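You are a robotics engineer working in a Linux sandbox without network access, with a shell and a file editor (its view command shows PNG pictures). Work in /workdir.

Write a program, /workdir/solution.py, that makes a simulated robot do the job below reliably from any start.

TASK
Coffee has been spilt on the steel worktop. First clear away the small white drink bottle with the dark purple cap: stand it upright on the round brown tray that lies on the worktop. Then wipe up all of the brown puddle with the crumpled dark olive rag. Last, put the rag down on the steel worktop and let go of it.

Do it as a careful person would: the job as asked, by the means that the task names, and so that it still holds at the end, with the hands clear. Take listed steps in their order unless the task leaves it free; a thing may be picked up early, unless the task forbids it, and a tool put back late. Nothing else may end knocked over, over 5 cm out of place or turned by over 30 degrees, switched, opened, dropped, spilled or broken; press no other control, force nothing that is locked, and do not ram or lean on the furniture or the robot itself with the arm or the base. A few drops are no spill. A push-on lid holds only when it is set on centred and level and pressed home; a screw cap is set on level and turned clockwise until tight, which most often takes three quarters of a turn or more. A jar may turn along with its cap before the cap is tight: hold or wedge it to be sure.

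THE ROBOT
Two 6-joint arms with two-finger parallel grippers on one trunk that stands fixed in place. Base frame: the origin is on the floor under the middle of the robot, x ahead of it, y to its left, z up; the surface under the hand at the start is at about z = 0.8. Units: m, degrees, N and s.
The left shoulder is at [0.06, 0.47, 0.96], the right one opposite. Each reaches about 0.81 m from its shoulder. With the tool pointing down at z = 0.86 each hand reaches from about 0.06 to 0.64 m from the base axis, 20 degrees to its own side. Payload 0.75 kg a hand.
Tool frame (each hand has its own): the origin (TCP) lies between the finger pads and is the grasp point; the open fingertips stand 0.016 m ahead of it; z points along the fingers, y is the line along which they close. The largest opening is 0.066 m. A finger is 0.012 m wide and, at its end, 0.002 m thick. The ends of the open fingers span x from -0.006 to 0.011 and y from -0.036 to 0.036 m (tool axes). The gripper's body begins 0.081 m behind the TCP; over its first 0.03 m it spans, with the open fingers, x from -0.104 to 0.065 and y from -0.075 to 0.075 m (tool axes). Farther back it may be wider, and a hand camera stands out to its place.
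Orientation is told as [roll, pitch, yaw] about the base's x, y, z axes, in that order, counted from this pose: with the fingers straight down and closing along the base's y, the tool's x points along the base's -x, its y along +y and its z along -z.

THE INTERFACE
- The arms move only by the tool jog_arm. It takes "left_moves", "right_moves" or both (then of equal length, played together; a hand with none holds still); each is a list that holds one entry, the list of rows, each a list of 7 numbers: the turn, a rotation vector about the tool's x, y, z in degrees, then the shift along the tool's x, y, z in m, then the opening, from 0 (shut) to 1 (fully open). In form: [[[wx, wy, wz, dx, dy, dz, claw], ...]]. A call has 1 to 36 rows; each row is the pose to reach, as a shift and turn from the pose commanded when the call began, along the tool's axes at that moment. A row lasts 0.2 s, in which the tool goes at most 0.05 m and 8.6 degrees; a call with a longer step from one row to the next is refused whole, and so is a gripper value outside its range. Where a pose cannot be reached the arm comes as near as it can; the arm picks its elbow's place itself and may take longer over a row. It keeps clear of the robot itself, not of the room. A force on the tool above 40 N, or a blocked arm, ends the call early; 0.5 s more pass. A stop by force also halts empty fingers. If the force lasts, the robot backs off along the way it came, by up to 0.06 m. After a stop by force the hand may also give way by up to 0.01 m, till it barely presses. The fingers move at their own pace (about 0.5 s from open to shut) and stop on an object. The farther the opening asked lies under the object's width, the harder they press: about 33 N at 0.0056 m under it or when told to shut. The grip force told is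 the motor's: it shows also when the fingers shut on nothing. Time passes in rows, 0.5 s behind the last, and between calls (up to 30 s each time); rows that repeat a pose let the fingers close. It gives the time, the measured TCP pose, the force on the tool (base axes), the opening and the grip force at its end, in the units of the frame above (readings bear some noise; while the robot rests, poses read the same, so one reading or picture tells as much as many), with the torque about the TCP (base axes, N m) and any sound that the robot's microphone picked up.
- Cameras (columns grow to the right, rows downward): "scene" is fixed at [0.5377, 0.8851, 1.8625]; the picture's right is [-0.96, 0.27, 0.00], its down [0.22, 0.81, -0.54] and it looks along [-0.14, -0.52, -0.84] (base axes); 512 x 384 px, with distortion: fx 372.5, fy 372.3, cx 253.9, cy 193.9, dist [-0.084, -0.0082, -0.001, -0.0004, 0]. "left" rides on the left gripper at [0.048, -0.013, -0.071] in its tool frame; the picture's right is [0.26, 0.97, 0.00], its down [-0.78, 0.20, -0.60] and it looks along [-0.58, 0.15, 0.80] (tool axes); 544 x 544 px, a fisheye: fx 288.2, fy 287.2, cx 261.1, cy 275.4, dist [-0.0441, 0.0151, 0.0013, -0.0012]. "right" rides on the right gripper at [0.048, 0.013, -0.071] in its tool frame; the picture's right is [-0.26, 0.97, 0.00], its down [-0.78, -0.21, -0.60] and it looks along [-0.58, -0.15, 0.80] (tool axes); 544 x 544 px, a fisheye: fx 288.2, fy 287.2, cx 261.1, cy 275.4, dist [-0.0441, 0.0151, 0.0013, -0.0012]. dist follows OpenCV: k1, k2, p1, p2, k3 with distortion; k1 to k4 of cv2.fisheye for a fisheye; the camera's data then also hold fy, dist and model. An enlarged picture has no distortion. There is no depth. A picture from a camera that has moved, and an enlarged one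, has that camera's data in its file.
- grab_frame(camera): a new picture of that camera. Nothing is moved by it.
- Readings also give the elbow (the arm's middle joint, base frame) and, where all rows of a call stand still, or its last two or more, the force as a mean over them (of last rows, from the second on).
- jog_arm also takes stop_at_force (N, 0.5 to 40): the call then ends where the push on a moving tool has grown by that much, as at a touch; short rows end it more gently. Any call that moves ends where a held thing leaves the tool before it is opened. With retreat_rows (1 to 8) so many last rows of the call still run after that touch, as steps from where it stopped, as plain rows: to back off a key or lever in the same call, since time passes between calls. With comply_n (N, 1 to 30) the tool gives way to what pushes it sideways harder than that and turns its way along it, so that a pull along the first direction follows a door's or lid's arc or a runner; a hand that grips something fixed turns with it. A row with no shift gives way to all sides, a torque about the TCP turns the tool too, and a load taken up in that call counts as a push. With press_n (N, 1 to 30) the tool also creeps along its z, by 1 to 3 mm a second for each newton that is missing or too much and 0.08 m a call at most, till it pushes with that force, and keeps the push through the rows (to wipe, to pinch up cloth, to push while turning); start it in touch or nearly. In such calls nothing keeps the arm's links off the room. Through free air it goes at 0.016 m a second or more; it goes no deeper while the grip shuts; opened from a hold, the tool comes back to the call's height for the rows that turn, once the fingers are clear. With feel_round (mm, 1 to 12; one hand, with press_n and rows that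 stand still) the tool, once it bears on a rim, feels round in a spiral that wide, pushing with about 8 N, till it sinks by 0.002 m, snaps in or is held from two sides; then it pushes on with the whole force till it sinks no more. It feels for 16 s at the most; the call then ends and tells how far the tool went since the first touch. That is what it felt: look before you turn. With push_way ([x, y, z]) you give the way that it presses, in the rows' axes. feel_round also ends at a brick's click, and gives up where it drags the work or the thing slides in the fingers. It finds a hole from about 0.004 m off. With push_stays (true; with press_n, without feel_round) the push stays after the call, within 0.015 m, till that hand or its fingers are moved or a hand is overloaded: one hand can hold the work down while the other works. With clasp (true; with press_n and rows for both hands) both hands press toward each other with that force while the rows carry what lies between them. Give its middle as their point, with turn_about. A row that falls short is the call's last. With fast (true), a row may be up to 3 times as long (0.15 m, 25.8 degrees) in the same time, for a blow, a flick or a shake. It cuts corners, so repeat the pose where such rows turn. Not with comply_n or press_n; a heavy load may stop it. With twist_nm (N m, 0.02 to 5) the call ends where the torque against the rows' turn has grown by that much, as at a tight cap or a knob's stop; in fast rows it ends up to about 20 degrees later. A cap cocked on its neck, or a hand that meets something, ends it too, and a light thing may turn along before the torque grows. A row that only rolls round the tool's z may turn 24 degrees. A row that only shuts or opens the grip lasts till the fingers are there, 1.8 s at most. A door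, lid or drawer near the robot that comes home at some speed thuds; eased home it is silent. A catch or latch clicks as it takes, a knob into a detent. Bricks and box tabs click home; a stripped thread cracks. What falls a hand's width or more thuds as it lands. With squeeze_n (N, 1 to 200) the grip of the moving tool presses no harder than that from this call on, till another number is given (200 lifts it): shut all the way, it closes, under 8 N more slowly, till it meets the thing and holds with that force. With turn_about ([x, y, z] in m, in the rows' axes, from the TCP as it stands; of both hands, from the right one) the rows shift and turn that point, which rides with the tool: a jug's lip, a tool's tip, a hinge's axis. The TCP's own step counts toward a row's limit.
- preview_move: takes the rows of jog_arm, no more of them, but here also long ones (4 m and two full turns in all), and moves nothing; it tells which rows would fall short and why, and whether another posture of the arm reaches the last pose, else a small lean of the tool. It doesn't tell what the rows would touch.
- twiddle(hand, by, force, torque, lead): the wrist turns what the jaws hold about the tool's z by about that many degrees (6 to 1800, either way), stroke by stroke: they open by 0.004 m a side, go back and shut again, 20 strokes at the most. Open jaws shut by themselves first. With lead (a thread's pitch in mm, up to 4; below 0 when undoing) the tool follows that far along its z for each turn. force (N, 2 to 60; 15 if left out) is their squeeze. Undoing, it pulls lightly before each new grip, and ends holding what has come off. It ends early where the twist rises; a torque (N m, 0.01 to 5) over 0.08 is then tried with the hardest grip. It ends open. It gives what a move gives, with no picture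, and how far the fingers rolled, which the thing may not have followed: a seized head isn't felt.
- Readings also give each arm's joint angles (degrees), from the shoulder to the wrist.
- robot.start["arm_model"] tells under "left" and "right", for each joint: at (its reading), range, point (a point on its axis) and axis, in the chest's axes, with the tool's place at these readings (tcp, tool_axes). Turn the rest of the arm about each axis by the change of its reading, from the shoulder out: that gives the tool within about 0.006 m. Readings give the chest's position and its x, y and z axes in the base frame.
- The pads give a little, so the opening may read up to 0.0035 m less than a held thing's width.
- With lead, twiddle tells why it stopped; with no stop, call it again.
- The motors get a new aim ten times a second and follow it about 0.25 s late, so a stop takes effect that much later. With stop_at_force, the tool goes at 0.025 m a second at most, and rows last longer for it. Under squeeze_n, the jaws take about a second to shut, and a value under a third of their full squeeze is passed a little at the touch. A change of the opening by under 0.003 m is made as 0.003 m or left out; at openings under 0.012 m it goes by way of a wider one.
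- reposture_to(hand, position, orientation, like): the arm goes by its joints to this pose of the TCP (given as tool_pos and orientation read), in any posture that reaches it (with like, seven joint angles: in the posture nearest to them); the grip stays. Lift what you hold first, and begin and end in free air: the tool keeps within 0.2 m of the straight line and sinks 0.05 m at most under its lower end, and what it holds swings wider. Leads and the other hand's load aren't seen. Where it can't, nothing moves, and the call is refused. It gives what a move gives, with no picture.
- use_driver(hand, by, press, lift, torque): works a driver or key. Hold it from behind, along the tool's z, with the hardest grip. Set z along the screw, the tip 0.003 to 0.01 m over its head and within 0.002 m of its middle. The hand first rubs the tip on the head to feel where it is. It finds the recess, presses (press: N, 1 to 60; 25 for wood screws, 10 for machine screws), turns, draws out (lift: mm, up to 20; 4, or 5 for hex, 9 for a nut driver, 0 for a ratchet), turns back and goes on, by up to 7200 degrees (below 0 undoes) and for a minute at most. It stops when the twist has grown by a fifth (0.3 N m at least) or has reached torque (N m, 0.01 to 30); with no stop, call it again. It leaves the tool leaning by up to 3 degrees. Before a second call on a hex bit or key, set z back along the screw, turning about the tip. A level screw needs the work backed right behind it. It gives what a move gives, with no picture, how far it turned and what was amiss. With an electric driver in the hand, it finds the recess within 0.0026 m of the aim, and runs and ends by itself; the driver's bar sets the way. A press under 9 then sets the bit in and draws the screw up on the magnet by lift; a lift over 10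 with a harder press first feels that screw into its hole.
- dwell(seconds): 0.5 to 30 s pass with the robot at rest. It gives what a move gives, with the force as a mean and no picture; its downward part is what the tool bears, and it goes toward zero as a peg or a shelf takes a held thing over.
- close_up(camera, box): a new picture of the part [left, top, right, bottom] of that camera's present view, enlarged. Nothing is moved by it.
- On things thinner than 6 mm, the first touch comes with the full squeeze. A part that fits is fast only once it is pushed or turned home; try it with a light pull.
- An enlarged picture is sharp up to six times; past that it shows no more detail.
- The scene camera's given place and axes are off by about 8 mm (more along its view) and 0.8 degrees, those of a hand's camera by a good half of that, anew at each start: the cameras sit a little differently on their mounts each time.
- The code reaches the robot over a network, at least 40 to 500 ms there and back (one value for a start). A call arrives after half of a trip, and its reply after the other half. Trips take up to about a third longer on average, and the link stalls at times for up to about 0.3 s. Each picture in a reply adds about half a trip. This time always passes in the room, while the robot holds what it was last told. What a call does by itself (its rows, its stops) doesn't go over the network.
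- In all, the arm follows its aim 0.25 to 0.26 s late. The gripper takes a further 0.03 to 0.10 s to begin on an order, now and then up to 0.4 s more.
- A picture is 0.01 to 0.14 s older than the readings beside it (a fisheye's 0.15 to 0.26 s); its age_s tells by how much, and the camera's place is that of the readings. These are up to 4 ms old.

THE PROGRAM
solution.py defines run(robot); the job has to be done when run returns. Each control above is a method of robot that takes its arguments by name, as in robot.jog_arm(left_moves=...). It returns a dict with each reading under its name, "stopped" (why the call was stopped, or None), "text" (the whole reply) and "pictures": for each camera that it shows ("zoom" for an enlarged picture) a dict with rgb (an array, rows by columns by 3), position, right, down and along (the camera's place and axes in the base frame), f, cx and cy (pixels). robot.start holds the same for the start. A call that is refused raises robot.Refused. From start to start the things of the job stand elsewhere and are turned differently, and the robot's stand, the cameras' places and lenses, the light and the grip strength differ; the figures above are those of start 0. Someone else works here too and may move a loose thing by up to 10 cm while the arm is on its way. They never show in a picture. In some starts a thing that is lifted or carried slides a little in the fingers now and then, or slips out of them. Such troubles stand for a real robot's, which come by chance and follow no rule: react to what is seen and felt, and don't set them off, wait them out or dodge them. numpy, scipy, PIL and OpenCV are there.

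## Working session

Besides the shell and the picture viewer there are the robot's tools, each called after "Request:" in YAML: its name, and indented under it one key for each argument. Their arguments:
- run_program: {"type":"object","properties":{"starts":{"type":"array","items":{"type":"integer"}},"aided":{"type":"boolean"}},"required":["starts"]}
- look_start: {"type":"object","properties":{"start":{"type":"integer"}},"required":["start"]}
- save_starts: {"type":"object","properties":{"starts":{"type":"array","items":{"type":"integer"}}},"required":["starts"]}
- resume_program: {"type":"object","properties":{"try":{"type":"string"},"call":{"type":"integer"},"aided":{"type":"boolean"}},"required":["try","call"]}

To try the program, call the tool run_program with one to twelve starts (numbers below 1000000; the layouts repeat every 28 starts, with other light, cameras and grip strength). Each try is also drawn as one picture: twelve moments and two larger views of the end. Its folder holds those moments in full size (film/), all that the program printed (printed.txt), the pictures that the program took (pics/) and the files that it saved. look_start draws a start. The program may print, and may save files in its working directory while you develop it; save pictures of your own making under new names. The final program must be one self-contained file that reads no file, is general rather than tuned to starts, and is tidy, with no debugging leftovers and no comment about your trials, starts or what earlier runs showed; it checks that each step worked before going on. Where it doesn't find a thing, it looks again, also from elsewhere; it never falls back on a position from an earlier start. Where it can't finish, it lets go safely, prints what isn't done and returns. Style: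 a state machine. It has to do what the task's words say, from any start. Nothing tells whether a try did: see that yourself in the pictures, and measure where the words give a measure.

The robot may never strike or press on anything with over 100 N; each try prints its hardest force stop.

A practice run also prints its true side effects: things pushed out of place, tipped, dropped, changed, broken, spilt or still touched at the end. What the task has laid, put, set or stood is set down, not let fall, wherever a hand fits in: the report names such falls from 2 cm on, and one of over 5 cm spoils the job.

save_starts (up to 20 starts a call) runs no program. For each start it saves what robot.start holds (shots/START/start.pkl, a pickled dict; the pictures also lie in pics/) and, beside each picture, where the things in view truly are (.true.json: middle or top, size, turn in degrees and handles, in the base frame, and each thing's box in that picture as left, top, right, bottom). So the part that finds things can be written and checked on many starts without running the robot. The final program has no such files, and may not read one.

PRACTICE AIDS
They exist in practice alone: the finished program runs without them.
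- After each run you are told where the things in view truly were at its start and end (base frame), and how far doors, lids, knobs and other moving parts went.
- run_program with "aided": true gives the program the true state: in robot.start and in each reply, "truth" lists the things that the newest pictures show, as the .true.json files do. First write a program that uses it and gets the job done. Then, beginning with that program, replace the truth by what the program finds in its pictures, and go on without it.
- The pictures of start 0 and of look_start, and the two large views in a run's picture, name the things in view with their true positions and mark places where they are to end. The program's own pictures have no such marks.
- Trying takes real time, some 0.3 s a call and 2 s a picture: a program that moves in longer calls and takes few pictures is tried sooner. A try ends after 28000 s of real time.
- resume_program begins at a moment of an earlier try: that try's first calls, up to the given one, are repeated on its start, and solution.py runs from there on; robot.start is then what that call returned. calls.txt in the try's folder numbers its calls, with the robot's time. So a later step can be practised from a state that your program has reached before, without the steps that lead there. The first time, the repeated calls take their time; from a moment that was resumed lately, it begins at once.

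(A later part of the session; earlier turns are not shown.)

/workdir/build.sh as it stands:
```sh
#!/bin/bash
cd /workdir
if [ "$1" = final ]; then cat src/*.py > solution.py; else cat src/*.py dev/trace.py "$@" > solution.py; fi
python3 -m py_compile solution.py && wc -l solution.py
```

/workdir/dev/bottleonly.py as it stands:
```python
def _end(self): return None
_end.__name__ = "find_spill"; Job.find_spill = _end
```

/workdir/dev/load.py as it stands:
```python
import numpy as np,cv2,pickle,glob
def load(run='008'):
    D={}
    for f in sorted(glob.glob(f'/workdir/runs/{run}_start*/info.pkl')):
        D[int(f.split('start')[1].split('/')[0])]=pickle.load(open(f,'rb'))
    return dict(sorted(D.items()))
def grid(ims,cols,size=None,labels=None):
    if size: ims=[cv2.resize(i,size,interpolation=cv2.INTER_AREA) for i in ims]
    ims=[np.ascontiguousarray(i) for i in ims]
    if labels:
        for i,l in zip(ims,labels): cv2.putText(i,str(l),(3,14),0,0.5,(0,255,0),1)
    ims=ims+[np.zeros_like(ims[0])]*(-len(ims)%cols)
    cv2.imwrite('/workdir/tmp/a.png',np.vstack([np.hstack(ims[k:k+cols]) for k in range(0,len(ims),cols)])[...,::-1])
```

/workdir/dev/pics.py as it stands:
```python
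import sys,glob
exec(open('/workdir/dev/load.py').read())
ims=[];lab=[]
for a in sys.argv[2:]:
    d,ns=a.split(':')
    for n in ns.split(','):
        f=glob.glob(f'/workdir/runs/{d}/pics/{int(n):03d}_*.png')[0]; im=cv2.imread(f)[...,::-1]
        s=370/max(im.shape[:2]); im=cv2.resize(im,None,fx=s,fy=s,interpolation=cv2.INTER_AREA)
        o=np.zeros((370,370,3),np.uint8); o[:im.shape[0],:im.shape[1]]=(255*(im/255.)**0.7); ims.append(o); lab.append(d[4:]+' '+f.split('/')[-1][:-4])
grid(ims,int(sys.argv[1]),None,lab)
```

View /workdir/tmp/a.png

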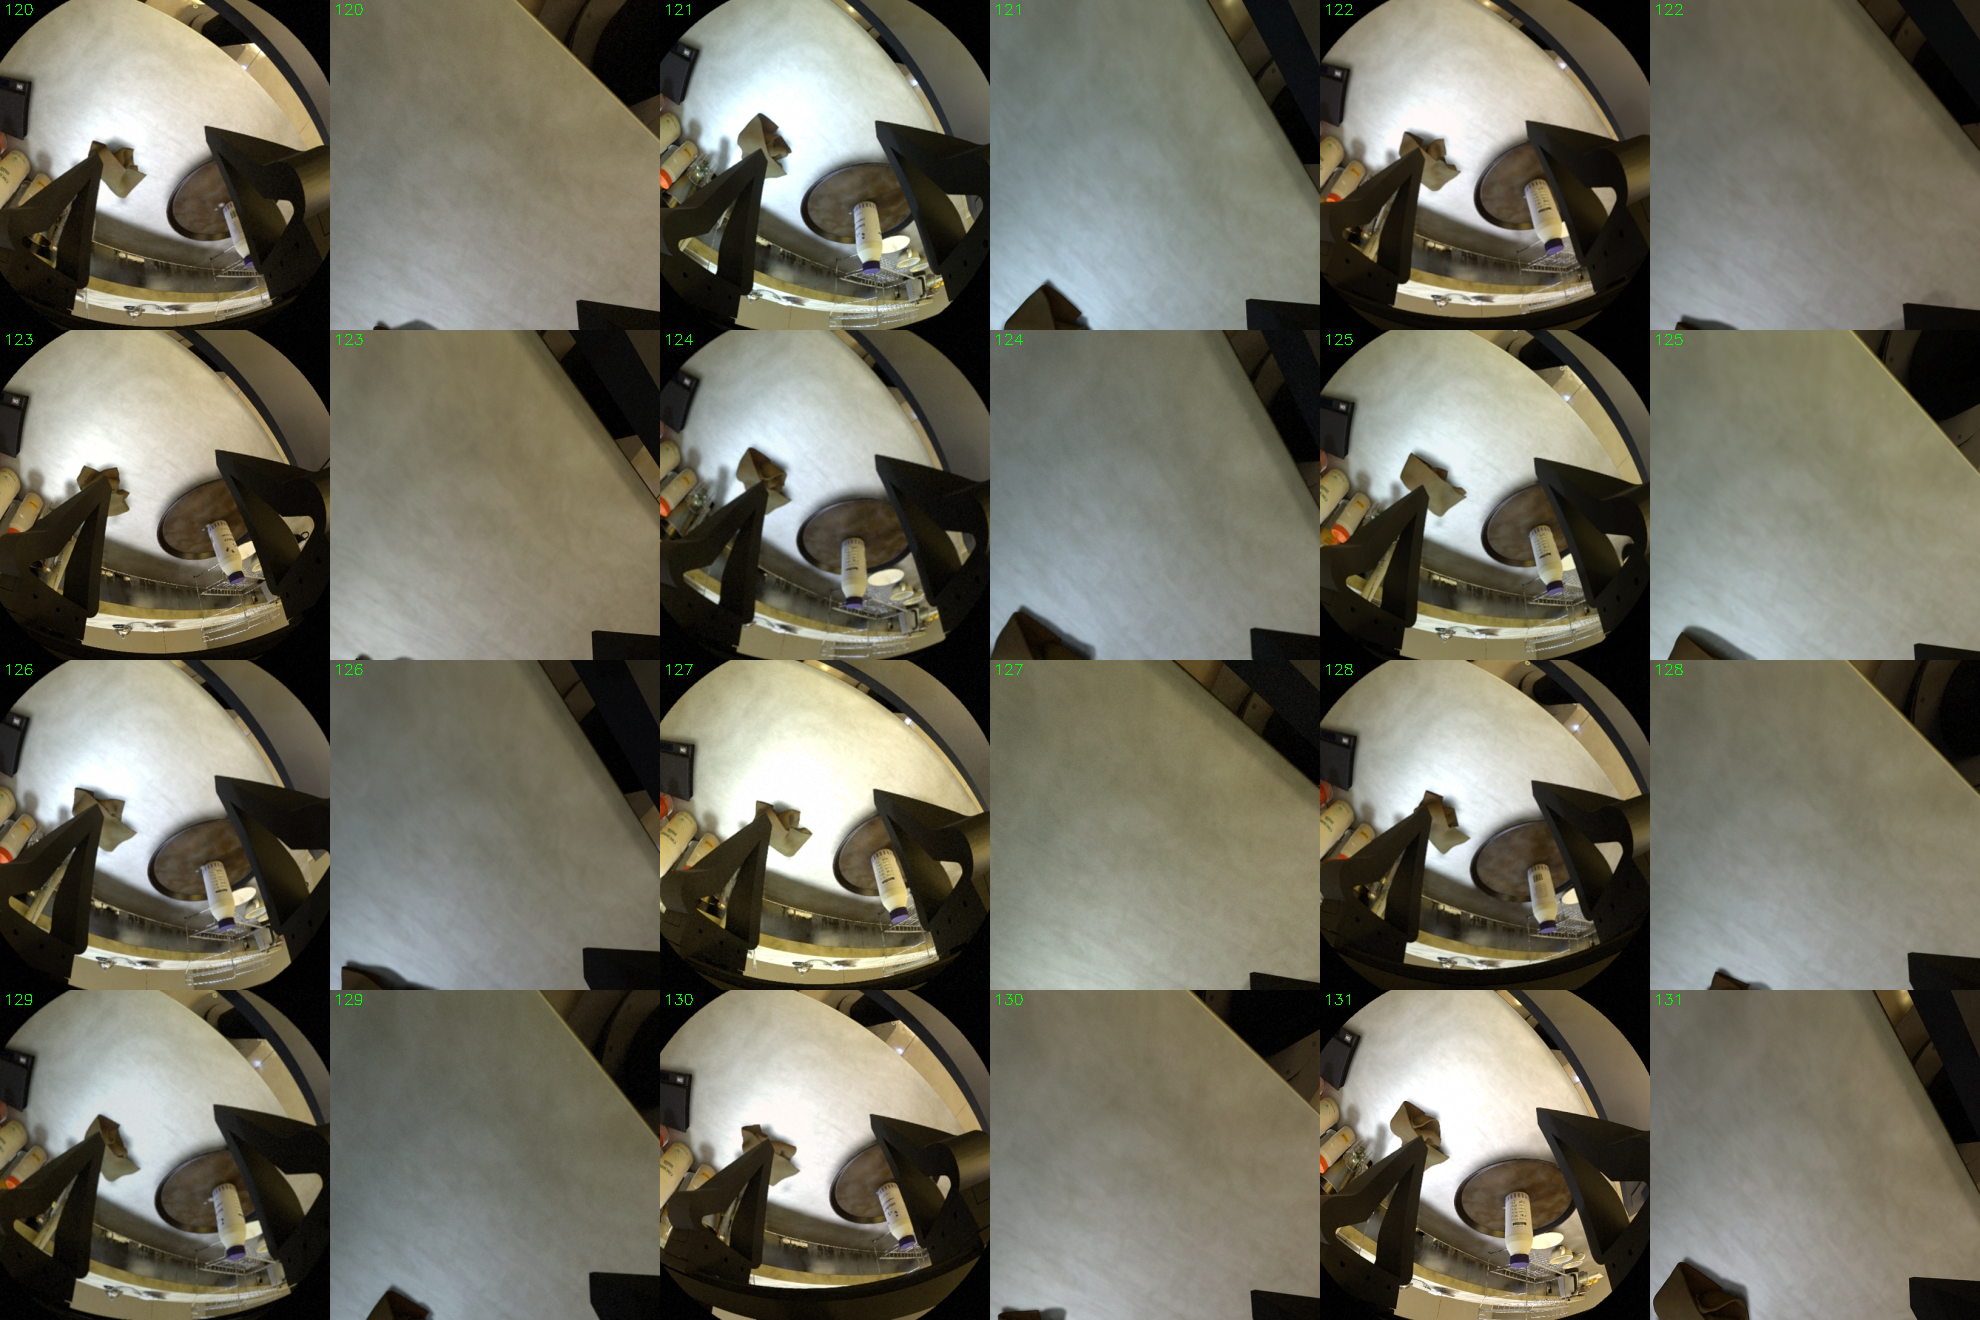

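```bash
cd /workdir && for s in 125 127 129 130; do ls runs/043_start$s/pics/*.png | sed 's/.*\///; s/.png//' | head -24 | tr '\n' ' '; echo; done; cat dev/trace.py; ls runs/043_start129 runs/043_start129/film
```

```text
000_left 000_right 000_scene 006_left 007_scene 009_left 011_left 014_left 022_left 033_left 034_scene 036_left 038_left 041_left 053_scene 062_left 066_scene 068_right 071_right 073_right 075_right 079_right 081_right 092_scene 
000_left 000_right 000_scene 006_left 007_scene 009_left 012_left 015_left 021_left 033_left 034_scene 036_left 039_left 042_left 047_left 058_scene 068_left 072_scene 074_right 077_right 079_right 081_right 085_right 087_right 
000_left 000_right 000_scene 006_left 007_scene 009_left 018_left 021_left 035_left 036_scene 038_left 042_left 045_left 062_left 063_scene 065_left 073_left 078_left 091_scene 100_left 104_scene 106_right 108_right 111_right 
000_left 000_right 000_scene 005_left 006_scene 008_left 010_left 013_left 025_left 026_scene 028_left 031_left 033_left 048_left 049_scene 051_left 053_left 056_left 058_left 071_scene 080_left 084_scene 086_right 088_right 


# ---- development trace (not part of the final program)
import pickle as _pk
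_plain_run = run
def run(robot):
    log = open("trace.txt", "w"); views = []; states = []; now = {"t": 0, "state": ""}
    def say(*a):
        print(*a, file=log, flush=True)
    def short(t):
        return [(x["name"][:4], x["centre"], x.get("tilt")) for x in t or [] if x["name"][:4] in ("yogh", "serv", "wipi")]
    class Spy:
        start, Refused = robot.start, robot.Refused
        n = 0
        def __getattr__(self, name):
            def call(**kw):
                rep = getattr(robot, name)(**kw); Spy.n += 1
                if name == "jog_arm":
                    h = "left" if "left_moves" in kw else "right"; rows = kw[h + "_moves"][0]; now["t"] = rep["time_s"]
                    say(f"  {Spy.n} t{rep['time_s']} {h[0]} n{len(rows)} d{np.round(rows[-1][3:6], 3)}", rep[h + "_tool_pos"], rep[h + "_orientation"],
                        "F", rep[h + "_force"], "op", rep[h + "_opening"], rep["stopped"] or "", [l for l in rep["text"].splitlines() if "sound" in l or "heard" in l] or "")
                    if rep["stopped"]: print("STOP", Spy.n, now["state"], rep["stopped"][:90])
                elif "pictures" in rep:
                    say(f"  {Spy.n} {name} {kw}", short(rep.get("truth")))
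                    views.append((Spy.n, now["state"], kw["camera"], list(rep["pictures"].values())[0]))
                return rep
            return call
    def wrap(name):
        f = getattr(Job, name)
        def g(self):
            now["state"] = name; say("==", name); states.append(f"{name[:9]}@{Spy.n}"); return f(self)
        g.__name__ = name
        setattr(Job, name, g)
    import inspect as _in
    skip = ("stretch", "run", "__init__", "let_go_safely", "views", "holds_bottle", "holds_rag", "update_tray", "look_at_scene", "cap_attitude")
    for name, f in list(vars(Job).items()):
        if _in.isfunction(f) and name not in skip and not name.startswith(("holds", "_")) and not _in.isgeneratorfunction(f) and len(_in.signature(f).parameters) == 1:
            wrap(name)
    for name in [n for n in globals() if n.startswith(("find_", "rag_lies")) and n != "find_lens"]:
        def mk(f, name):
            def g(*a, **k):
                r = f(*a, **k)
                say("    ", name, f"{r.middle[:2].round(3)} core {r.core.round(3)} A{r.area*1e4:.0f} d{r.depth.max():.3f} r{r.redness:.2f} y{r.yellowness:.2f} l{r.light:.2f} e{r.paler_round:.2f}" if isinstance(r, Patch) else np.round(r, 4) if isinstance(r, np.ndarray) and r.ndim == 1 else [x if x is None else np.round(x, 3).tolist() for x in r] if isinstance(r, tuple) else str(np.shape(r) or r))
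                return r
            return g
        globals()[name] = mk(globals()[name], name)
    job = Job(Spy())
    try:
        job.run()
    finally:
        print(" ".join(states), "t", now["t"])
        _pk.dump((views, {k: getattr(job, k) if not isinstance(getattr(job, k), Patch) else getattr(job, k).points for k in ("tray", "spill", "rag")}), open("views.pkl", "wb"))
runs/043_start129:
calls.txt
film
film.png
pics
printed.txt
solution.py

runs/043_start129/film:
00_0s.png
01_15s.png
02_32s.png
03_55s.png
04_72s.png
05_85s.png
06_102s.png
07_115s.png
08_131s.png
09_164s.png
10_200s.png
11_230s.png
```

```bash
cd /workdir && python3 dev/pics.py 5 043_start125:22,33,41 043_start127:21,47 043_start129:21,35,45,62,78 043_start130:13,25,33,48,58
```

```text
(no output)
```

View /workdir/tmp/a.png

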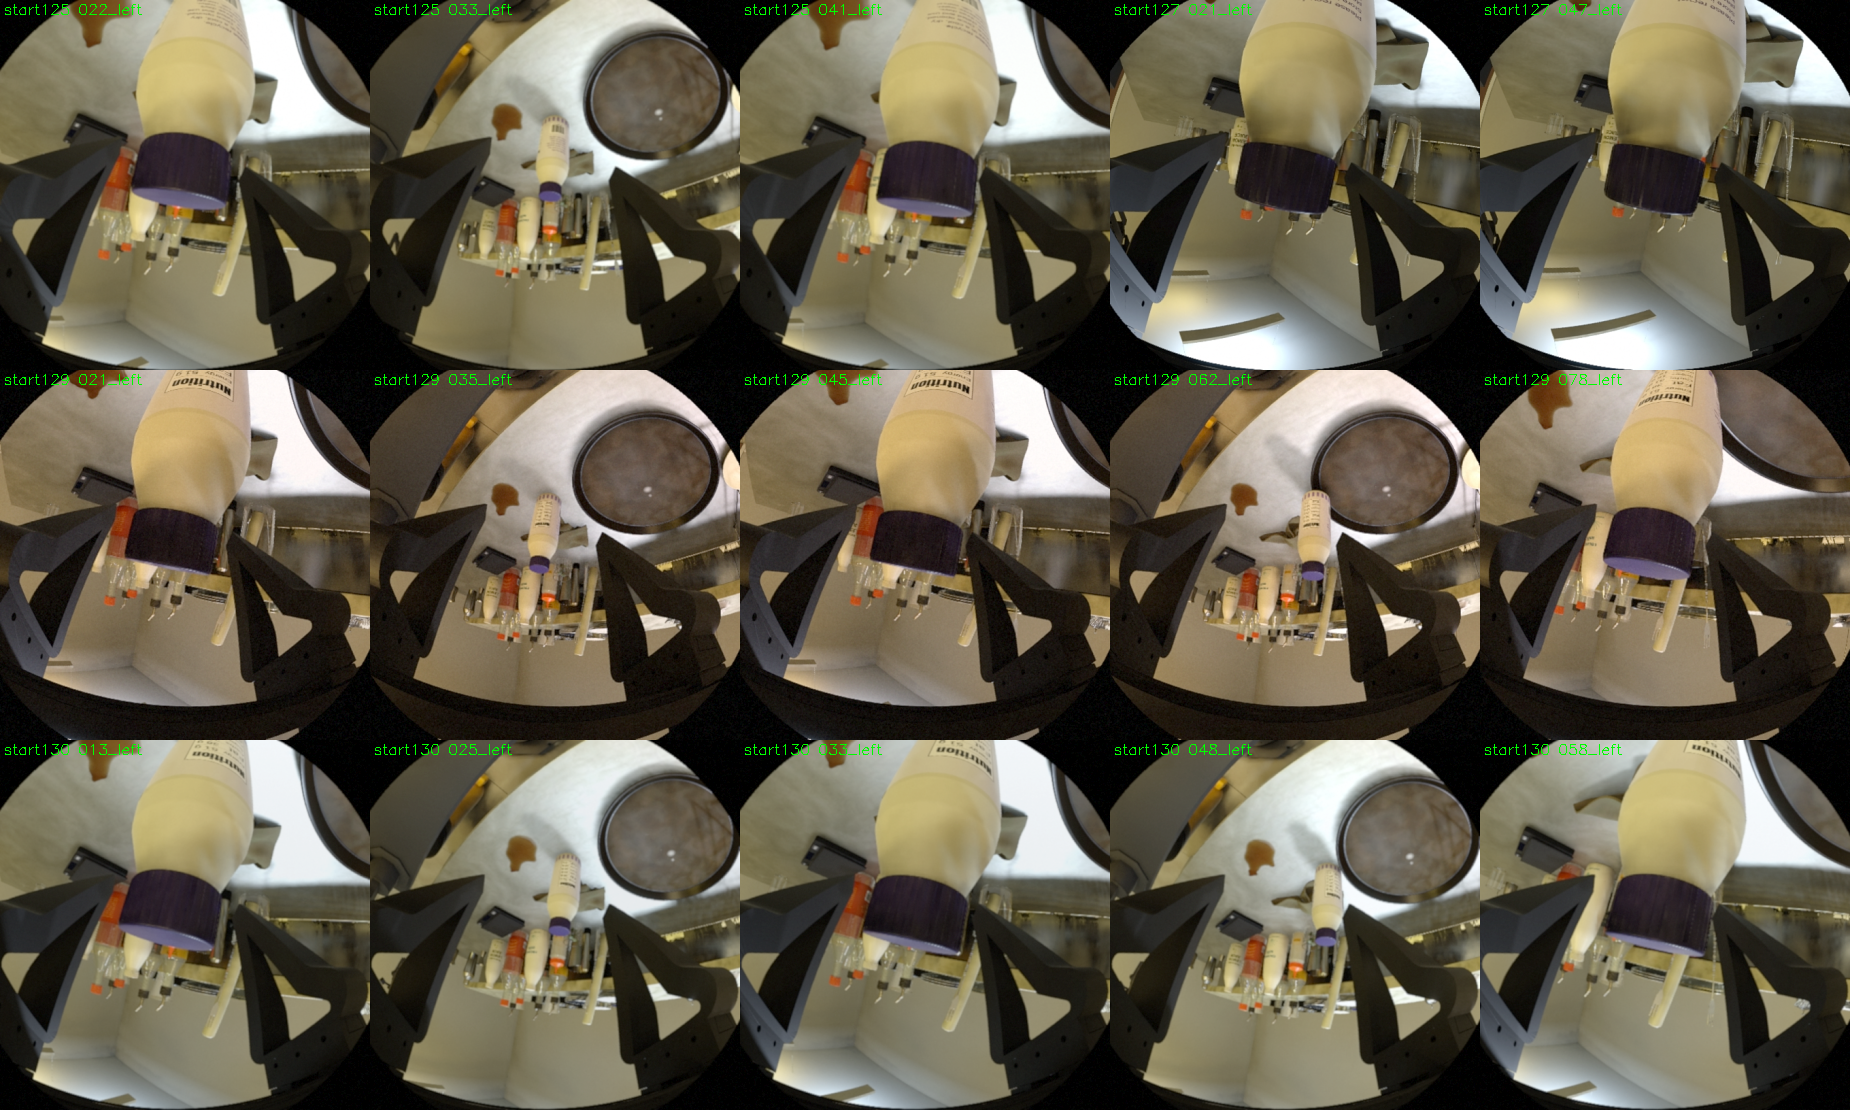

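```bash
cd /workdir && cat src/*.py dev/bottleonly.py dev/trace.py > solution.py && python3 -m py_compile solution.py && echo ok
```

```text
ok
```

Request:
run_program:
  starts: [125,127,129,130]
  aided: true

```text
start 125: the program ran to its end; ended at 56 s after 38 calls; force stops 0; side effects: none; picture: runs/044_start125/film.png
truly, at the start (base frame, m): yoghurt drink bottle middle [0.455, -0.012, 0.893], turned 85.0 degrees; serving tray middle [0.53, 0.23, 0.812], turned -90.0 degrees; wiping rag middle [0.578, -0.075, 0.814], its own corners [[0.513, -0.023, 0.802], [0.602, 0.007, 0.802], [0.583, 0.015, 0.804], [0.509, -0.185, 0.811]], 31% lying open; steel worktop top [0.55, 0.25, 0.8], turned -90.0 degrees; bottle cap middle [0.455, -0.012, 0.98], turned 85.0 degrees; scale power key middle [0.49, -0.362, 0.823], slid to -0.0 (shut 0.0, open 0.002)
truly, at the end (base frame, m): yoghurt drink bottle middle [0.54, 0.224, 0.898], turned 108.0 degrees; serving tray middle [0.53, 0.23, 0.812], turned -90.0 degrees; wiping rag middle [0.578, -0.075, 0.814], its own corners [[0.513, -0.023, 0.802], [0.602, 0.007, 0.802], [0.583, 0.015, 0.804], [0.509, -0.185, 0.811]], 31% lying open; steel worktop top [0.55, 0.25, 0.8], turned -90.0 degrees; scale tare key middle [0.509, -0.497, 0.823], slid to -0.0 (shut 0.0, open 0.002); scale power key middle [0.49, -0.362, 0.823], slid to -0.0 (shut 0.0, open 0.002); bottle cap middle [0.54, 0.224, 0.985], turned 108.0 degrees; bar scale middle [0.556, -0.422, 0.815], turned -82.0 degrees; bottle cap middle [0.678, -0.44, 1.106], turned 20.0 degrees; coffee cup middle [0.361, 0.763, 0.834], turned -178.0 degrees; saucer middle [0.57, 0.489, 0.81], turned -90.0 degrees; coffee cup middle [0.558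, 0.628, 0.834], turned -117.0 degrees; blood orange syrup bottle middle [0.678, -0.44, 0.957], turned 20.0 degrees
truly, parts that move: scale power key slides from 0 (shut) to 2 (open) mm: -0 at the start, -0 to -0 on the way, -0 at the end; scale tare key slides from 0 (shut) to 2 (open) mm: -0 at the start, -0 to -0 on the way, -0 at the end
Done: the bottle stands on the tray, the puddle is wiped up, the rag is put down.
find_bott@0 locate_tr@5 choose_ca@6 hover_by_@6 grasp_cap@8 carry_bot@20 set_bottl@28 check_bot@34 find_spil@38 t 56.1

start 127: the program ran to its end; ended at 64 s after 42 calls; force stops 0; side effects: none; picture: runs/044_start127/film.png
truly, at the start (base frame, m): yoghurt drink bottle middle [0.414, -0.124, 0.893], turned 92.0 degrees; serving tray middle [0.48, 0.13, 0.812], turned -90.0 degrees; wiping rag middle [0.528, -0.175, 0.814], its own corners [[0.463, -0.123, 0.802], [0.552, -0.093, 0.802], [0.533, -0.085, 0.804], [0.459, -0.285, 0.811]], 31% lying open; steel worktop top [0.5, 0.15, 0.8], turned -90.0 degrees; bottle cap middle [0.414, -0.124, 0.98], turned 92.0 degrees; scale power key middle [0.44, -0.462, 0.823], slid to -0.0 (shut 0.0, open 0.002); mint sprig middle [0.673, -0.283, 0.837], turned -90.0 degrees; ribbed glass middle [0.673, -0.283, 0.836], turned -90.0 degrees; bottle cap middle [0.686, -0.353, 0.949], turned -110.0 degrees; bar spoon middle [0.736, -0.225, 0.959], turned 132.0 degrees; steel muddler middle [0.719, -0.254, 0.883], turned -90.0 degrees; squeeze bottle middle [0.686, -0.353, 0.869], turned -110.0 degrees; bottle cap middle [0.664, -0.446, 1.034], turned -98.0 degrees
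truly, at the end (base frame, m): yoghurt drink bottle middle [0.495, 0.089, 0.898], turned 111.0 degrees; serving tray middle [0.48, 0.13, 0.812], turned -90.0 degrees; wiping rag middle [0.528, -0.175, 0.814], its own corners [[0.463, -0.123, 0.802], [0.552, -0.093, 0.802], [0.533, -0.085, 0.804], [0.459, -0.285, 0.811]], 31% lying open; steel worktop top [0.5, 0.15, 0.8], turned -90.0 degrees; scale power key middle [0.44, -0.462, 0.823], slid to -0.0 (shut 0.0, open 0.002); coffee cup middle [0.311, 0.663, 0.834], turned -178.0 degrees; scale tare key middle [0.459, -0.597, 0.823], slid to -0.0 (shut 0.0, open 0.002); bottle cap middle [0.628, -0.54, 1.106], turned 20.0 degrees; coffee cup middle [0.508, 0.528, 0.834], turned -117.0 degrees; bar scale middle [0.506, -0.522, 0.815], turned -82.0 degrees; saucer middle [0.52, 0.389, 0.81], turned -90.0 degrees; bottle cap middle [0.664, -0.446, 1.034], turned -98.0 degrees; blood orange syrup bottle middle [0.628, -0.54, 0.957], turned 20.0 degrees; coffee cup middle [0.495, 0.698, 0.834], turned -156.0 degrees; coconut milk bottle middle [0.664, -0.446, 0.919], turned -98.0 degrees
truly, parts that move: scale power key slides from 0 (shut) to 2 (open) mm: -0 at the start, -0 to -0 on the way, -0 at the end; scale tare key slides from 0 (shut) to 2 (open) mm: -0 at the start, -0 to -0 on the way, -0 at the end
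Done: the bottle stands on the tray, the puddle is wiped up, the rag is put down.
find_bott@0 locate_tr@5 choose_ca@6 hover_by_@6 grasp_cap@8 carry_bot@24 set_bottl@31 check_bot@38 find_spil@42 t 63.8

start 129: the program ran to its end; ended at 56 s after 33 calls; force stops 0; side effects: none; picture: runs/044_start129/film.png
truly, at the start (base frame, m): yoghurt drink bottle middle [0.457, -0.051, 0.893], turned 3.0 degrees; serving tray middle [0.53, 0.18, 0.812], turned -90.0 degrees; wiping rag middle [0.578, -0.125, 0.814], its own corners [[0.513, -0.073, 0.802], [0.602, -0.043, 0.802], [0.583, -0.036, 0.804], [0.509, -0.235, 0.811]], 31% lying open; steel worktop top [0.55, 0.2, 0.8], turned -90.0 degrees; bottle cap middle [0.457, -0.051, 0.98], turned 3.0 degrees; scale power key middle [0.49, -0.413, 0.823], slid to -0.0 (shut 0.0, open 0.002); mint sprig middle [0.723, -0.233, 0.837], turned -90.0 degrees; bottle cap middle [0.736, -0.303, 0.949], turned -110.0 degrees; ribbed glass middle [0.723, -0.233, 0.836], turned -90.0 degrees
truly, at the end (base frame, m): yoghurt drink bottle middle [0.503, 0.167, 0.898], turned 22.0 degrees; serving tray middle [0.53, 0.18, 0.812], turned -90.0 degrees; wiping rag middle [0.578, -0.125, 0.814], its own corners [[0.513, -0.073, 0.802], [0.602, -0.043, 0.802], [0.583, -0.036, 0.804], [0.509, -0.235, 0.811]], 31% lying open; steel worktop top [0.55, 0.2, 0.8], turned -90.0 degrees; scale power key middle [0.49, -0.413, 0.823], slid to -0.0 (shut 0.0, open 0.002); scale tare key middle [0.509, -0.547, 0.823], slid to -0.0 (shut 0.0, open 0.002); coffee cup middle [0.361, 0.713, 0.834], turned -178.0 degrees; bottle cap middle [0.503, 0.167, 0.985], turned 22.0 degrees; bar scale middle [0.556, -0.472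, 0.815], turned -82.0 degrees; bottle cap middle [0.678, -0.49, 1.106], turned 20.0 degrees; coffee cup middle [0.558, 0.578, 0.834], turned -117.0 degrees; saucer middle [0.571, 0.439, 0.81], turned -90.0 degrees; blood orange syrup bottle middle [0.678, -0.49, 0.957], turned 20.0 degrees
truly, parts that move: scale power key slides from 0 (shut) to 2 (open) mm: -0 at the start, -0 to -0 on the way, -0 at the end; scale tare key slides from 0 (shut) to 2 (open) mm: -0 at the start, -0 to -0 on the way, -0 at the end
Done: the bottle stands on the tray, the puddle is wiped up, the rag is put down.
find_bott@0 locate_tr@5 choose_ca@6 hover_by_@6 grasp_cap@8 carry_bot@15 set_bottl@23 check_bot@29 find_spil@33 t 55.2

start 130: the program ran to its end; ended at 54 s after 32 calls; force stops 0; side effects: none; picture: runs/044_start130/film.png
truly, at the start (base frame, m): yoghurt drink bottle middle [0.453, -0.013, 0.893], turned -9.0 degrees; serving tray middle [0.53, 0.23, 0.812], turned -90.0 degrees; wiping rag middle [0.578, -0.075, 0.814], its own corners [[0.513, -0.023, 0.802], [0.602, 0.007, 0.802], [0.583, 0.015, 0.804], [0.509, -0.185, 0.811]], 31% lying open; steel worktop top [0.55, 0.25, 0.8], turned -90.0 degrees; bottle cap middle [0.453, -0.013, 0.98], turned -9.0 degrees; scale power key middle [0.49, -0.362, 0.823], slid to -0.0 (shut 0.0, open 0.002)
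truly, at the end (base frame, m): yoghurt drink bottle middle [0.542, 0.244, 0.898], turned 18.0 degrees; serving tray middle [0.53, 0.23, 0.812], turned -90.0 degrees; wiping rag middle [0.578, -0.075, 0.814], its own corners [[0.513, -0.023, 0.802], [0.602, 0.007, 0.802], [0.583, 0.015, 0.804], [0.509, -0.185, 0.811]], 31% lying open; steel worktop top [0.55, 0.25, 0.8], turned -90.0 degrees; scale tare key middle [0.509, -0.497, 0.823], slid to -0.0 (shut 0.0, open 0.002); scale power key middle [0.49, -0.362, 0.823], slid to -0.0 (shut 0.0, open 0.002); bottle cap middle [0.542, 0.244, 0.985], turned 18.0 degrees; bar scale middle [0.556, -0.422, 0.815], turned -82.0 degrees; bottle cap middle [0.678, -0.44, 1.106], turned 20.0 degrees; coffee cup middle [0.361, 0.763, 0.834], turned -178.0 degrees; saucer middle [0.57, 0.489, 0.81], turned -90.0 degrees; coffee cup middle [0.558, 0.628, 0.834], turned -117.0 degrees; blood orange syrup bottle middle [0.678, -0.44, 0.957], turned 20.0 degrees
truly, parts that move: scale power key slides from 0 (shut) to 2 (open) mm: -0 at the start, -0 to -0 on the way, -0 at the end; scale tare key slides from 0 (shut) to 2 (open) mm: -0 at the start, -0 to -0 on the way, -0 at the end
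Done: the bottle stands on the tray, the puddle is wiped up, the rag is put down.
find_bott@0 locate_tr@4 choose_ca@5 hover_by_@5 grasp_cap@7 carry_bot@13 set_bottl@22 check_bot@28 find_spil@32 t 53.5
```

```bash
cd /workdir && ./build.sh final && cmp solution.py tmp/final_v2.py && for s in 125 127 129 130; do echo "#### $s"; awk '/== grasp_cap/{g=1} /== (find_bottle|check_bottle)/{g=0} g' runs/044_start$s/trace.txt | cut -c1-210 | sed "s/{'camera': 'left'}//; s/('serv.*//" | grep -v "find_cap " | tail -n +4 | head -42; done
```

```text
966 solution.py
#### 125
     find_cap_and_axis [[0.458, -0.018, 0.983], [0.0, 0.0, 1.0]]
  11 t15.6 l n5 d[0.005 0.003 0.046] [0.4605, -0.0177, 0.9842] [0.4, -43.0, -51.1] F [-12.5, 14.9, -2.8] op 0.0661  
  12 grab_frame  [('yogh', [0.455, -0.012, 0.893], 0), 
     find_cap_and_axis [[0.457, -0.015, 0.983], [0.0, 0.0, 1.0]]
  13 t16.8 l n2 d[ 0.004 -0.001 -0.002] [0.4583, -0.0166, 0.9764] [0.0, -42.7, -50.9] F [6.1, -9.6, 3.1] op 0.0661  
  14 t17.8 l n2 d[-0.003  0.    -0.006] [0.4587, -0.0151, 0.974] [0.1, -42.4, -51.1] F [9.9, -13.7, 0.8] op 0.0661  
  15 t18.8 l n2 d[-0.005 -0.001 -0.007] [0.4576, -0.0135, 0.9765] [-0.2, -42.4, -50.5] F [7.5, -9.6, -3.2] op 0.0661  
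  16 t20.1 l n2 d[-0.005 -0.001 -0.004] [0.4568, -0.0137, 0.9794] [0.1, -42.5, -51.0] F [5.3, -6.7, -5.0] op 0.0661  
  17 t21.1 l n2 d[-0.003 -0.    -0.002] [0.4569, -0.0141, 0.9853] [0.3, -43.3, -51.3] F [10.1, -11.7, -1.9] op 0.0661  
  18 grab_frame  [('yogh', [0.455, -0.012, 0.893], 0), 
     find_cap_and_axis [[0.457, -0.015, 0.983], [0.0, 0.0, 1.0]]
  19 t23.3 l n6 d[0. 0. 0.] [0.4564, -0.0144, 0.9859] [-0.1, -43.4, -51.1] F [10.7, -13.1, -0.7] op 0.0378  
  20 t24.1 l n1 d[0. 0. 0.] [0.4564, -0.0144, 0.9859] [-0.1, -43.4, -51.1] F [9.8, -12.9, -0.6] op 0.0378  
== carry_bottle
  21 t25.7 l n5 d[-0.027 -0.    -0.029] [0.4555, -0.0145, 1.0107] [-0.2, -42.2, -51.2] F [1.8, -2.7, -12.0] op 0.0378  
  22 t27.0 l n3 d[-0.01  -0.    -0.011] [0.4557, -0.0131, 1.0276] [0.1, -43.2, -51.0] F [5.8, -6.4, -9.2] op 0.0378  
  23 t28.2 l n3 d[ 0.009  0.017 -0.006] [0.4626, 0.0029, 1.03] [-0.4, -43.8, -49.6] F [16.4, -20.0, -0.7] op 0.0378  
  24 t30.4 l n8 d[ 0.029  0.06  -0.022] [0.4847, 0.0693, 1.0275] [-0.4, -43.6, -43.4] F [15.6, -16.2, -1.4] op 0.0378  
  25 t32.6 l n8 d[ 0.022  0.064 -0.019] [0.5071, 0.1365, 1.0272] [-0.7, -43.3, -36.7] F [16.8, -13.7, -2.4] op 0.0378  
  26 t34.9 l n8 d[ 0.016  0.067 -0.014] [0.53, 0.2029, 1.0263] [-0.9, -43.9, -29.5] F [10.1, -6.3, -7.8] op 0.0378  
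  27 t36.3 l n4 d[ 0.004  0.028 -0.003] [0.5409, 0.2292, 1.027] [-0.4, -43.7, -26.7] F [12.8, -6.5, -4.7] op 0.0378  
  28 grab_frame {'camera': 'scene'} [('yogh', [0.538, 0.228, 0.934], 0), 
     find_tray [0.54  0.225 0.805]
== set_bottle_down
  29 t39.9 l n14 d[0. 0. 0.] [0.5385, 0.2308, 1.0057] [-0.7, -45.5, -26.4] F [0.2, -2.2, 3.6] op 0.0378  
  30 t43.3 l n14 d[0. 0. 0.] [0.5405, 0.2302, 0.9917] [-0.4, -46.4, -26.8] F [0.9, -1.2, 5.5] op 0.0378  
  31 t46.7 l n14 d[0. 0. 0.] [0.541, 0.2302, 0.9917] [-0.5, -46.6, -26.6] F [1.1, -1.6, 6.8] op 0.0374  
  32 t49.1 l n6 d[0. 0. 0.] [0.541, 0.23, 0.9919] [-0.4, -46.8, -26.7] F [5.0, -2.9, 2.4] op 0.0655  
  33 t49.9 l n1 d[0. 0. 0.] [0.541, 0.23, 0.9918] [-0.4, -46.8, -26.7] F [4.9, -2.4, 2.5] op 0.0655  
  34 t51.5 l n5 d[ 0.  -0.  -0.1] [0.4783, 0.2622, 1.0462] [-0.4, -44.9, -26.8] F [13.0, -6.3, 0.6] op 0.0655  
#### 127
     find_cap_and_axis [[0.425, -0.126, 0.971], [0.0, 0.0, 1.0]]
  11 t16.2 l n5 d[-0.005  0.003  0.053] [0.4256, -0.1299, 0.9715] [0.2, -56.0, -58.8] F [-14.4, 22.4, -3.7] op 0.0659  
  12 t17.2 l n2 d[ 0.003  0.002 -0.002] [0.4267, -0.1273, 0.966] [-0.2, -55.5, -58.7] F [-0.1, -0.3, 0.2] op 0.0659  
  13 t18.2 l n2 d[-0.003 -0.    -0.004] [0.4266, -0.1264, 0.965] [-0.2, -55.3, -58.7] F [7.5, -13.9, 0.1] op 0.0659  
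  14 t19.2 l n2 d[-0.004 -0.001 -0.004] [0.4255, -0.1246, 0.9594] [0.2, -54.7, -58.3] F [13.7, -21.7, 0.7] op 0.0659  
  15 t20.2 l n2 d[-0.01  -0.001 -0.006] [0.424, -0.1248, 0.9604] [0.2, -54.6, -58.7] F [2.1, -3.1, -8.2] op 0.0659  
  16 t21.2 l n2 d[-0.009  0.001 -0.005] [0.4239, -0.1259, 0.9696] [-0.1, -55.5, -59.0] F [1.3, -2.6, -8.5] op 0.0659  
  17 grab_frame  [('yogh', [0.414, -0.124, 0.893], 0), 
     find_cap_and_axis [[0.424, -0.124, 0.975], [0.0, 0.0, 1.0]]
  18 t22.4 l n2 d[-0.003  0.001 -0.004] [0.4247, -0.1252, 0.9785] [-0.5, -56.2, -58.4] F [8.6, -14.0, -3.5] op 0.0659  
  19 t23.4 l n2 d[0.004 0.    0.001] [0.4269, -0.123, 0.978] [0.7, -55.9, -58.8] F [7.2, -10.8, -4.6] op 0.0659  
  20 t24.4 l n2 d[ 0.003 -0.003  0.001] [0.4246, -0.1239, 0.9776] [-0.4, -55.9, -58.2] F [13.0, -21.1, -1.5] op 0.0659  
  21 t25.5 l n2 d[ 0.003 -0.     0.002] [0.4238, -0.1235, 0.9758] [-0.4, -55.6, -58.2] F [13.1, -20.9, 0.7] op 0.0659  
  22 grab_frame  [('yogh', [0.414, -0.124, 0.893], 0), 
     find_cap_and_axis [[0.423, -0.123, 0.973], [0.0, 0.0, 1.0]]
  23 t27.9 l n6 d[0. 0. 0.] [0.4229, -0.1235, 0.9755] [0.3, -55.9, -59.3] F [10.0, -14.4, 0.5] op 0.0363  
  24 t28.7 l n1 d[0. 0. 0.] [0.4228, -0.1235, 0.9755] [0.3, -55.8, -59.3] F [9.0, -13.1, -0.1] op 0.0363  
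== carry_bottle
  25 t30.3 l n5 d[-0.033  0.    -0.022] [0.4221, -0.1226, 0.992] [-0.3, -53.6, -58.6] F [-0.5, 0.2, -13.8] op 0.0363  
  26 t31.7 l n4 d[-0.019 -0.    -0.014] [0.422, -0.1224, 1.0155] [0.7, -55.5, -59.9] F [3.7, -7.4, -8.7] op 0.0363  
  27 t32.9 l n3 d[ 0.007  0.015 -0.011] [0.4275, -0.1058, 1.0206] [0.0, -56.4, -57.7] F [16.3, -27.1, -1.0] op 0.0363  
  28 t35.1 l n8 d[ 0.028  0.055 -0.033] [0.45, -0.0396, 1.0188] [-0.7, -55.9, -52.6] F [15.3, -22.0, -3.2] op 0.0363  
  29 t37.3 l n8 d[ 0.024  0.058 -0.03 ] [0.4739, 0.0266, 1.0168] [-0.1, -56.3, -47.2] F [16.2, -17.2, -3.1] op 0.0363  
  30 t39.5 l n8 d[ 0.019  0.062 -0.027] [0.4973, 0.0929, 1.0181] [-0.3, -55.9, -41.1] F [16.0, -13.0, -3.7] op 0.0363  
  31 grab_frame {'camera': 'scene'} [('yogh', [0.489, 0.093, 0.935], 1), 
     find_tray [0.505 0.12  0.805]
== set_bottle_down
  32 t43.1 l n14 d[0. 0. 0.] [0.4963, 0.094, 1.0044] [-0.4, -58.3, -41.0] F [2.1, -1.3, 4.2] op 0.0363  
  33 t46.5 l n14 d[0. 0. 0.] [0.4966, 0.0938, 0.9879] [-0.5, -58.4, -40.9] F [2.2, -2.7, 4.2] op 0.0363  
  34 t49.9 l n14 d[0. 0. 0.] [0.4974, 0.0933, 0.9828] [-0.7, -59.0, -40.5] F [0.3, 1.6, 5.4] op 0.0363  
  35 t53.3 l n14 d[0. 0. 0.] [0.4978, 0.0932, 0.9828] [-0.8, -59.3, -40.4] F [1.3, 0.6, 5.5] op 0.0359  
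  36 t56.2 l n6 d[0. 0. 0.] [0.4978, 0.0931, 0.9828] [-1.3, -59.3, -39.8] F [-1.3, -0.2, -0.6] op 0.0659  
  37 t57.0 l n1 d[0. 0. 0.] [0.4978, 0.0931, 0.9828] [-1.3, -59.3, -39.8] F [-0.5, 0.1, -0.5] op 0.0659  
  38 t58.6 l n5 d[ 0.  -0.  -0.1] [0.4351, 0.1481, 1.0203] [-0.9, -58.0, -40.5] F [12.1, -10.8, -1.5] op 0.0659  
#### 129
  11 grab_frame  [('yogh', [0.457, -0.051, 0.893], 0), 
     find_cap_and_axis [[0.458, -0.058, 0.981], [0.0, 0.0, 1.0]]
  12 t18.2 l n5 d[0.001 0.001 0.047] [0.4566, -0.0597, 0.9831] [-0.3, -49.0, -53.0] F [-13.2, 17.1, -1.8] op 0.0661  
  13 grab_frame  [('yogh', [0.457, -0.051, 0.893], 0), 
     find_cap_and_axis [[0.457, -0.057, 0.981], [0.0, 0.0, 1.0]]
  14 t20.9 l n6 d[0. 0. 0.] [0.4573, -0.0602, 0.9834] [-0.2, -49.1, -52.7] F [-1.9, 2.9, 3.5] op 0.0369  
  15 t21.7 l n1 d[0. 0. 0.] [0.4573, -0.0604, 0.9834] [-0.2, -49.1, -52.7] F [-0.8, 1.8, 3.1] op 0.0369  
== carry_bottle
  16 t23.4 l n5 d[-0.03  -0.    -0.026] [0.4569, -0.0598, 1.0015] [0.1, -47.1, -53.0] F [-7.7, 11.3, -9.0] op 0.0369  
  17 t24.9 l n4 d[-0.016  0.    -0.015] [0.4563, -0.061, 1.0062] [-0.3, -47.2, -52.6] F [3.7, -5.3, -9.1] op 0.0369  
  18 t26.2 l n3 d[-0.013 -0.    -0.012] [0.456, -0.062, 1.0227] [-0.3, -49.0, -53.0] F [7.1, -10.8, -8.1] op 0.0369  
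  19 t27.4 l n3 d[ 0.008  0.015 -0.011] [0.4595, -0.0434, 1.0275] [-0.2, -49.6, -51.6] F [17.5, -24.0, -0.2] op 0.0369  
  20 t29.7 l n8 d[ 0.033  0.053 -0.032] [0.4733, 0.0261, 1.0263] [-0.6, -49.4, -46.5] F [16.5, -17.2, -2.2] op 0.0369  
  21 t31.9 l n8 d[ 0.029  0.056 -0.03 ] [0.4851, 0.0947, 1.0249] [-0.9, -49.4, -40.3] F [15.9, -14.7, -3.2] op 0.0369  
  22 t34.2 l n8 d[ 0.023  0.061 -0.026] [0.4991, 0.1643, 1.0251] [-1.0, -49.4, -33.9] F [14.5, -11.5, -6.0] op 0.0369  
  23 grab_frame {'camera': 'scene'} [('yogh', [0.496, 0.17, 0.936], 1), 
     find_tray [0.5   0.175 0.805]
== set_bottle_down
  24 t38.0 l n14 d[0. 0. 0.] [0.4983, 0.1652, 1.0045] [-1.1, -51.6, -33.8] F [0.0, -2.1, 4.2] op 0.0369  
  25 t41.5 l n14 d[0. 0. 0.] [0.4995, 0.1646, 0.9888] [-1.0, -52.3, -33.9] F [-0.1, -1.3, 5.7] op 0.0369  
  26 t45.0 l n14 d[0. 0. 0.] [0.5, 0.1644, 0.9887] [-1.1, -52.7, -33.9] F [-0.2, -0.3, 5.1] op 0.0369  
  27 t47.5 l n6 d[0. 0. 0.] [0.4997, 0.1639, 0.9886] [-1.3, -52.7, -33.8] F [2.6, -3.2, 1.6] op 0.0657  
  28 t48.3 l n1 d[0. 0. 0.] [0.4997, 0.1639, 0.9885] [-1.3, -52.7, -33.8] F [2.9, -3.6, 1.4] op 0.0657  
  29 t50.0 l n5 d[-0.   0.  -0.1] [0.4384, 0.2093, 1.0368] [-1.3, -51.3, -33.4] F [12.7, -8.7, -1.1] op 0.0657  
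#### 130
     find_cap_and_axis [[0.455, -0.019, 0.975], [0.0, 0.0, 1.0]]
  10 t15.9 l n5 d[ 0.001 -0.002  0.052] [0.4576, -0.0177, 0.9749] [0.0, -41.2, -50.7] F [-12.9, 16.0, -1.4] op 0.066  
  11 grab_frame  [('yogh', [0.453, -0.013, 0.893], 0), 
     find_cap_and_axis [[0.455, -0.019, 0.975], [0.0, 0.0, 1.0]]
  12 t18.2 l n6 d[0. 0. 0.] [0.4589, -0.0185, 0.9759] [0.7, -41.1, -51.6] F [-5.1, 8.4, 0.4] op 0.0365  
  13 t19.1 l n1 d[0. 0. 0.] [0.459, -0.0186, 0.9759] [0.7, -41.2, -51.6] F [-5.1, 6.9, 1.2] op 0.0365  
== carry_bottle
  14 t20.8 l n5 d[-0.026  0.    -0.03 ] [0.4568, -0.0178, 0.9913] [0.2, -39.1, -50.8] F [-7.5, 9.3, -11.5] op 0.0365  
  15 t22.3 l n4 d[-0.016  0.    -0.019] [0.4568, -0.0198, 0.9993] [0.2, -39.6, -51.8] F [1.1, -3.6, -11.6] op 0.0365  
  16 t23.5 l n3 d[-0.011  0.    -0.013] [0.458, -0.0179, 1.0171] [0.8, -41.2, -51.8] F [2.6, -3.2, -11.9] op 0.0362  
  17 t24.8 l n3 d[ 0.009  0.017 -0.006] [0.4641, -0.0014, 1.021] [0.7, -41.8, -50.1] F [18.7, -23.2, -0.4] op 0.0362  
  18 t27.1 l n8 d[ 0.031  0.06  -0.02 ] [0.4871, 0.0644, 1.0164] [0.1, -41.6, -43.9] F [17.5, -17.8, -2.0] op 0.0362  
  19 t29.3 l n8 d[ 0.023  0.063 -0.02 ] [0.5069, 0.1316, 1.0181] [-0.2, -41.2, -37.4] F [17.9, -15.2, -1.4] op 0.0362  
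  20 t31.6 l n8 d[ 0.018  0.066 -0.013] [0.5296, 0.1972, 1.0173] [0.4, -41.5, -30.8] F [18.0, -12.4, -2.8] op 0.0362  
  21 t33.5 l n6 d[ 0.009  0.049 -0.006] [0.5456, 0.2446, 1.0181] [0.2, -41.2, -25.3] F [17.9, -10.2, -3.2] op 0.0362  
  22 grab_frame {'camera': 'scene'} [('yogh', [0.538, 0.248, 0.935], 3), 
     find_tray [0.545 0.245 0.805]
== set_bottle_down
  23 t37.2 l n14 d[0. 0. 0.] [0.5442, 0.2467, 0.9981] [0.2, -43.6, -25.3] F [1.5, -2.4, 4.3] op 0.0362  
  24 t40.7 l n14 d[0. 0. 0.] [0.5459, 0.2455, 0.9835] [0.2, -44.5, -25.3] F [0.3, -1.2, 4.4] op 0.0362  
  25 t44.1 l n14 d[0. 0. 0.] [0.546, 0.2453, 0.9834] [0.2, -44.6, -25.3] F [0.5, -1.1, 7.6] op 0.0362  
  26 t46.2 l n6 d[0. 0. 0.] [0.5459, 0.2454, 0.9823] [0.2, -44.4, -25.3] F [-1.2, -0.3, 3.3] op 0.066  
  27 t47.1 l n1 d[0. 0. 0.] [0.5458, 0.2455, 0.982] [0.2, -44.4, -25.3] F [-1.3, -0.6, 3.9] op 0.066  
  28 t48.7 l n5 d[-0.   0.  -0.1] [0.4865, 0.2735, 1.0386] [0.2, -42.7, -25.3] F [14.7, -8.2, -0.3] op 0.066  
```

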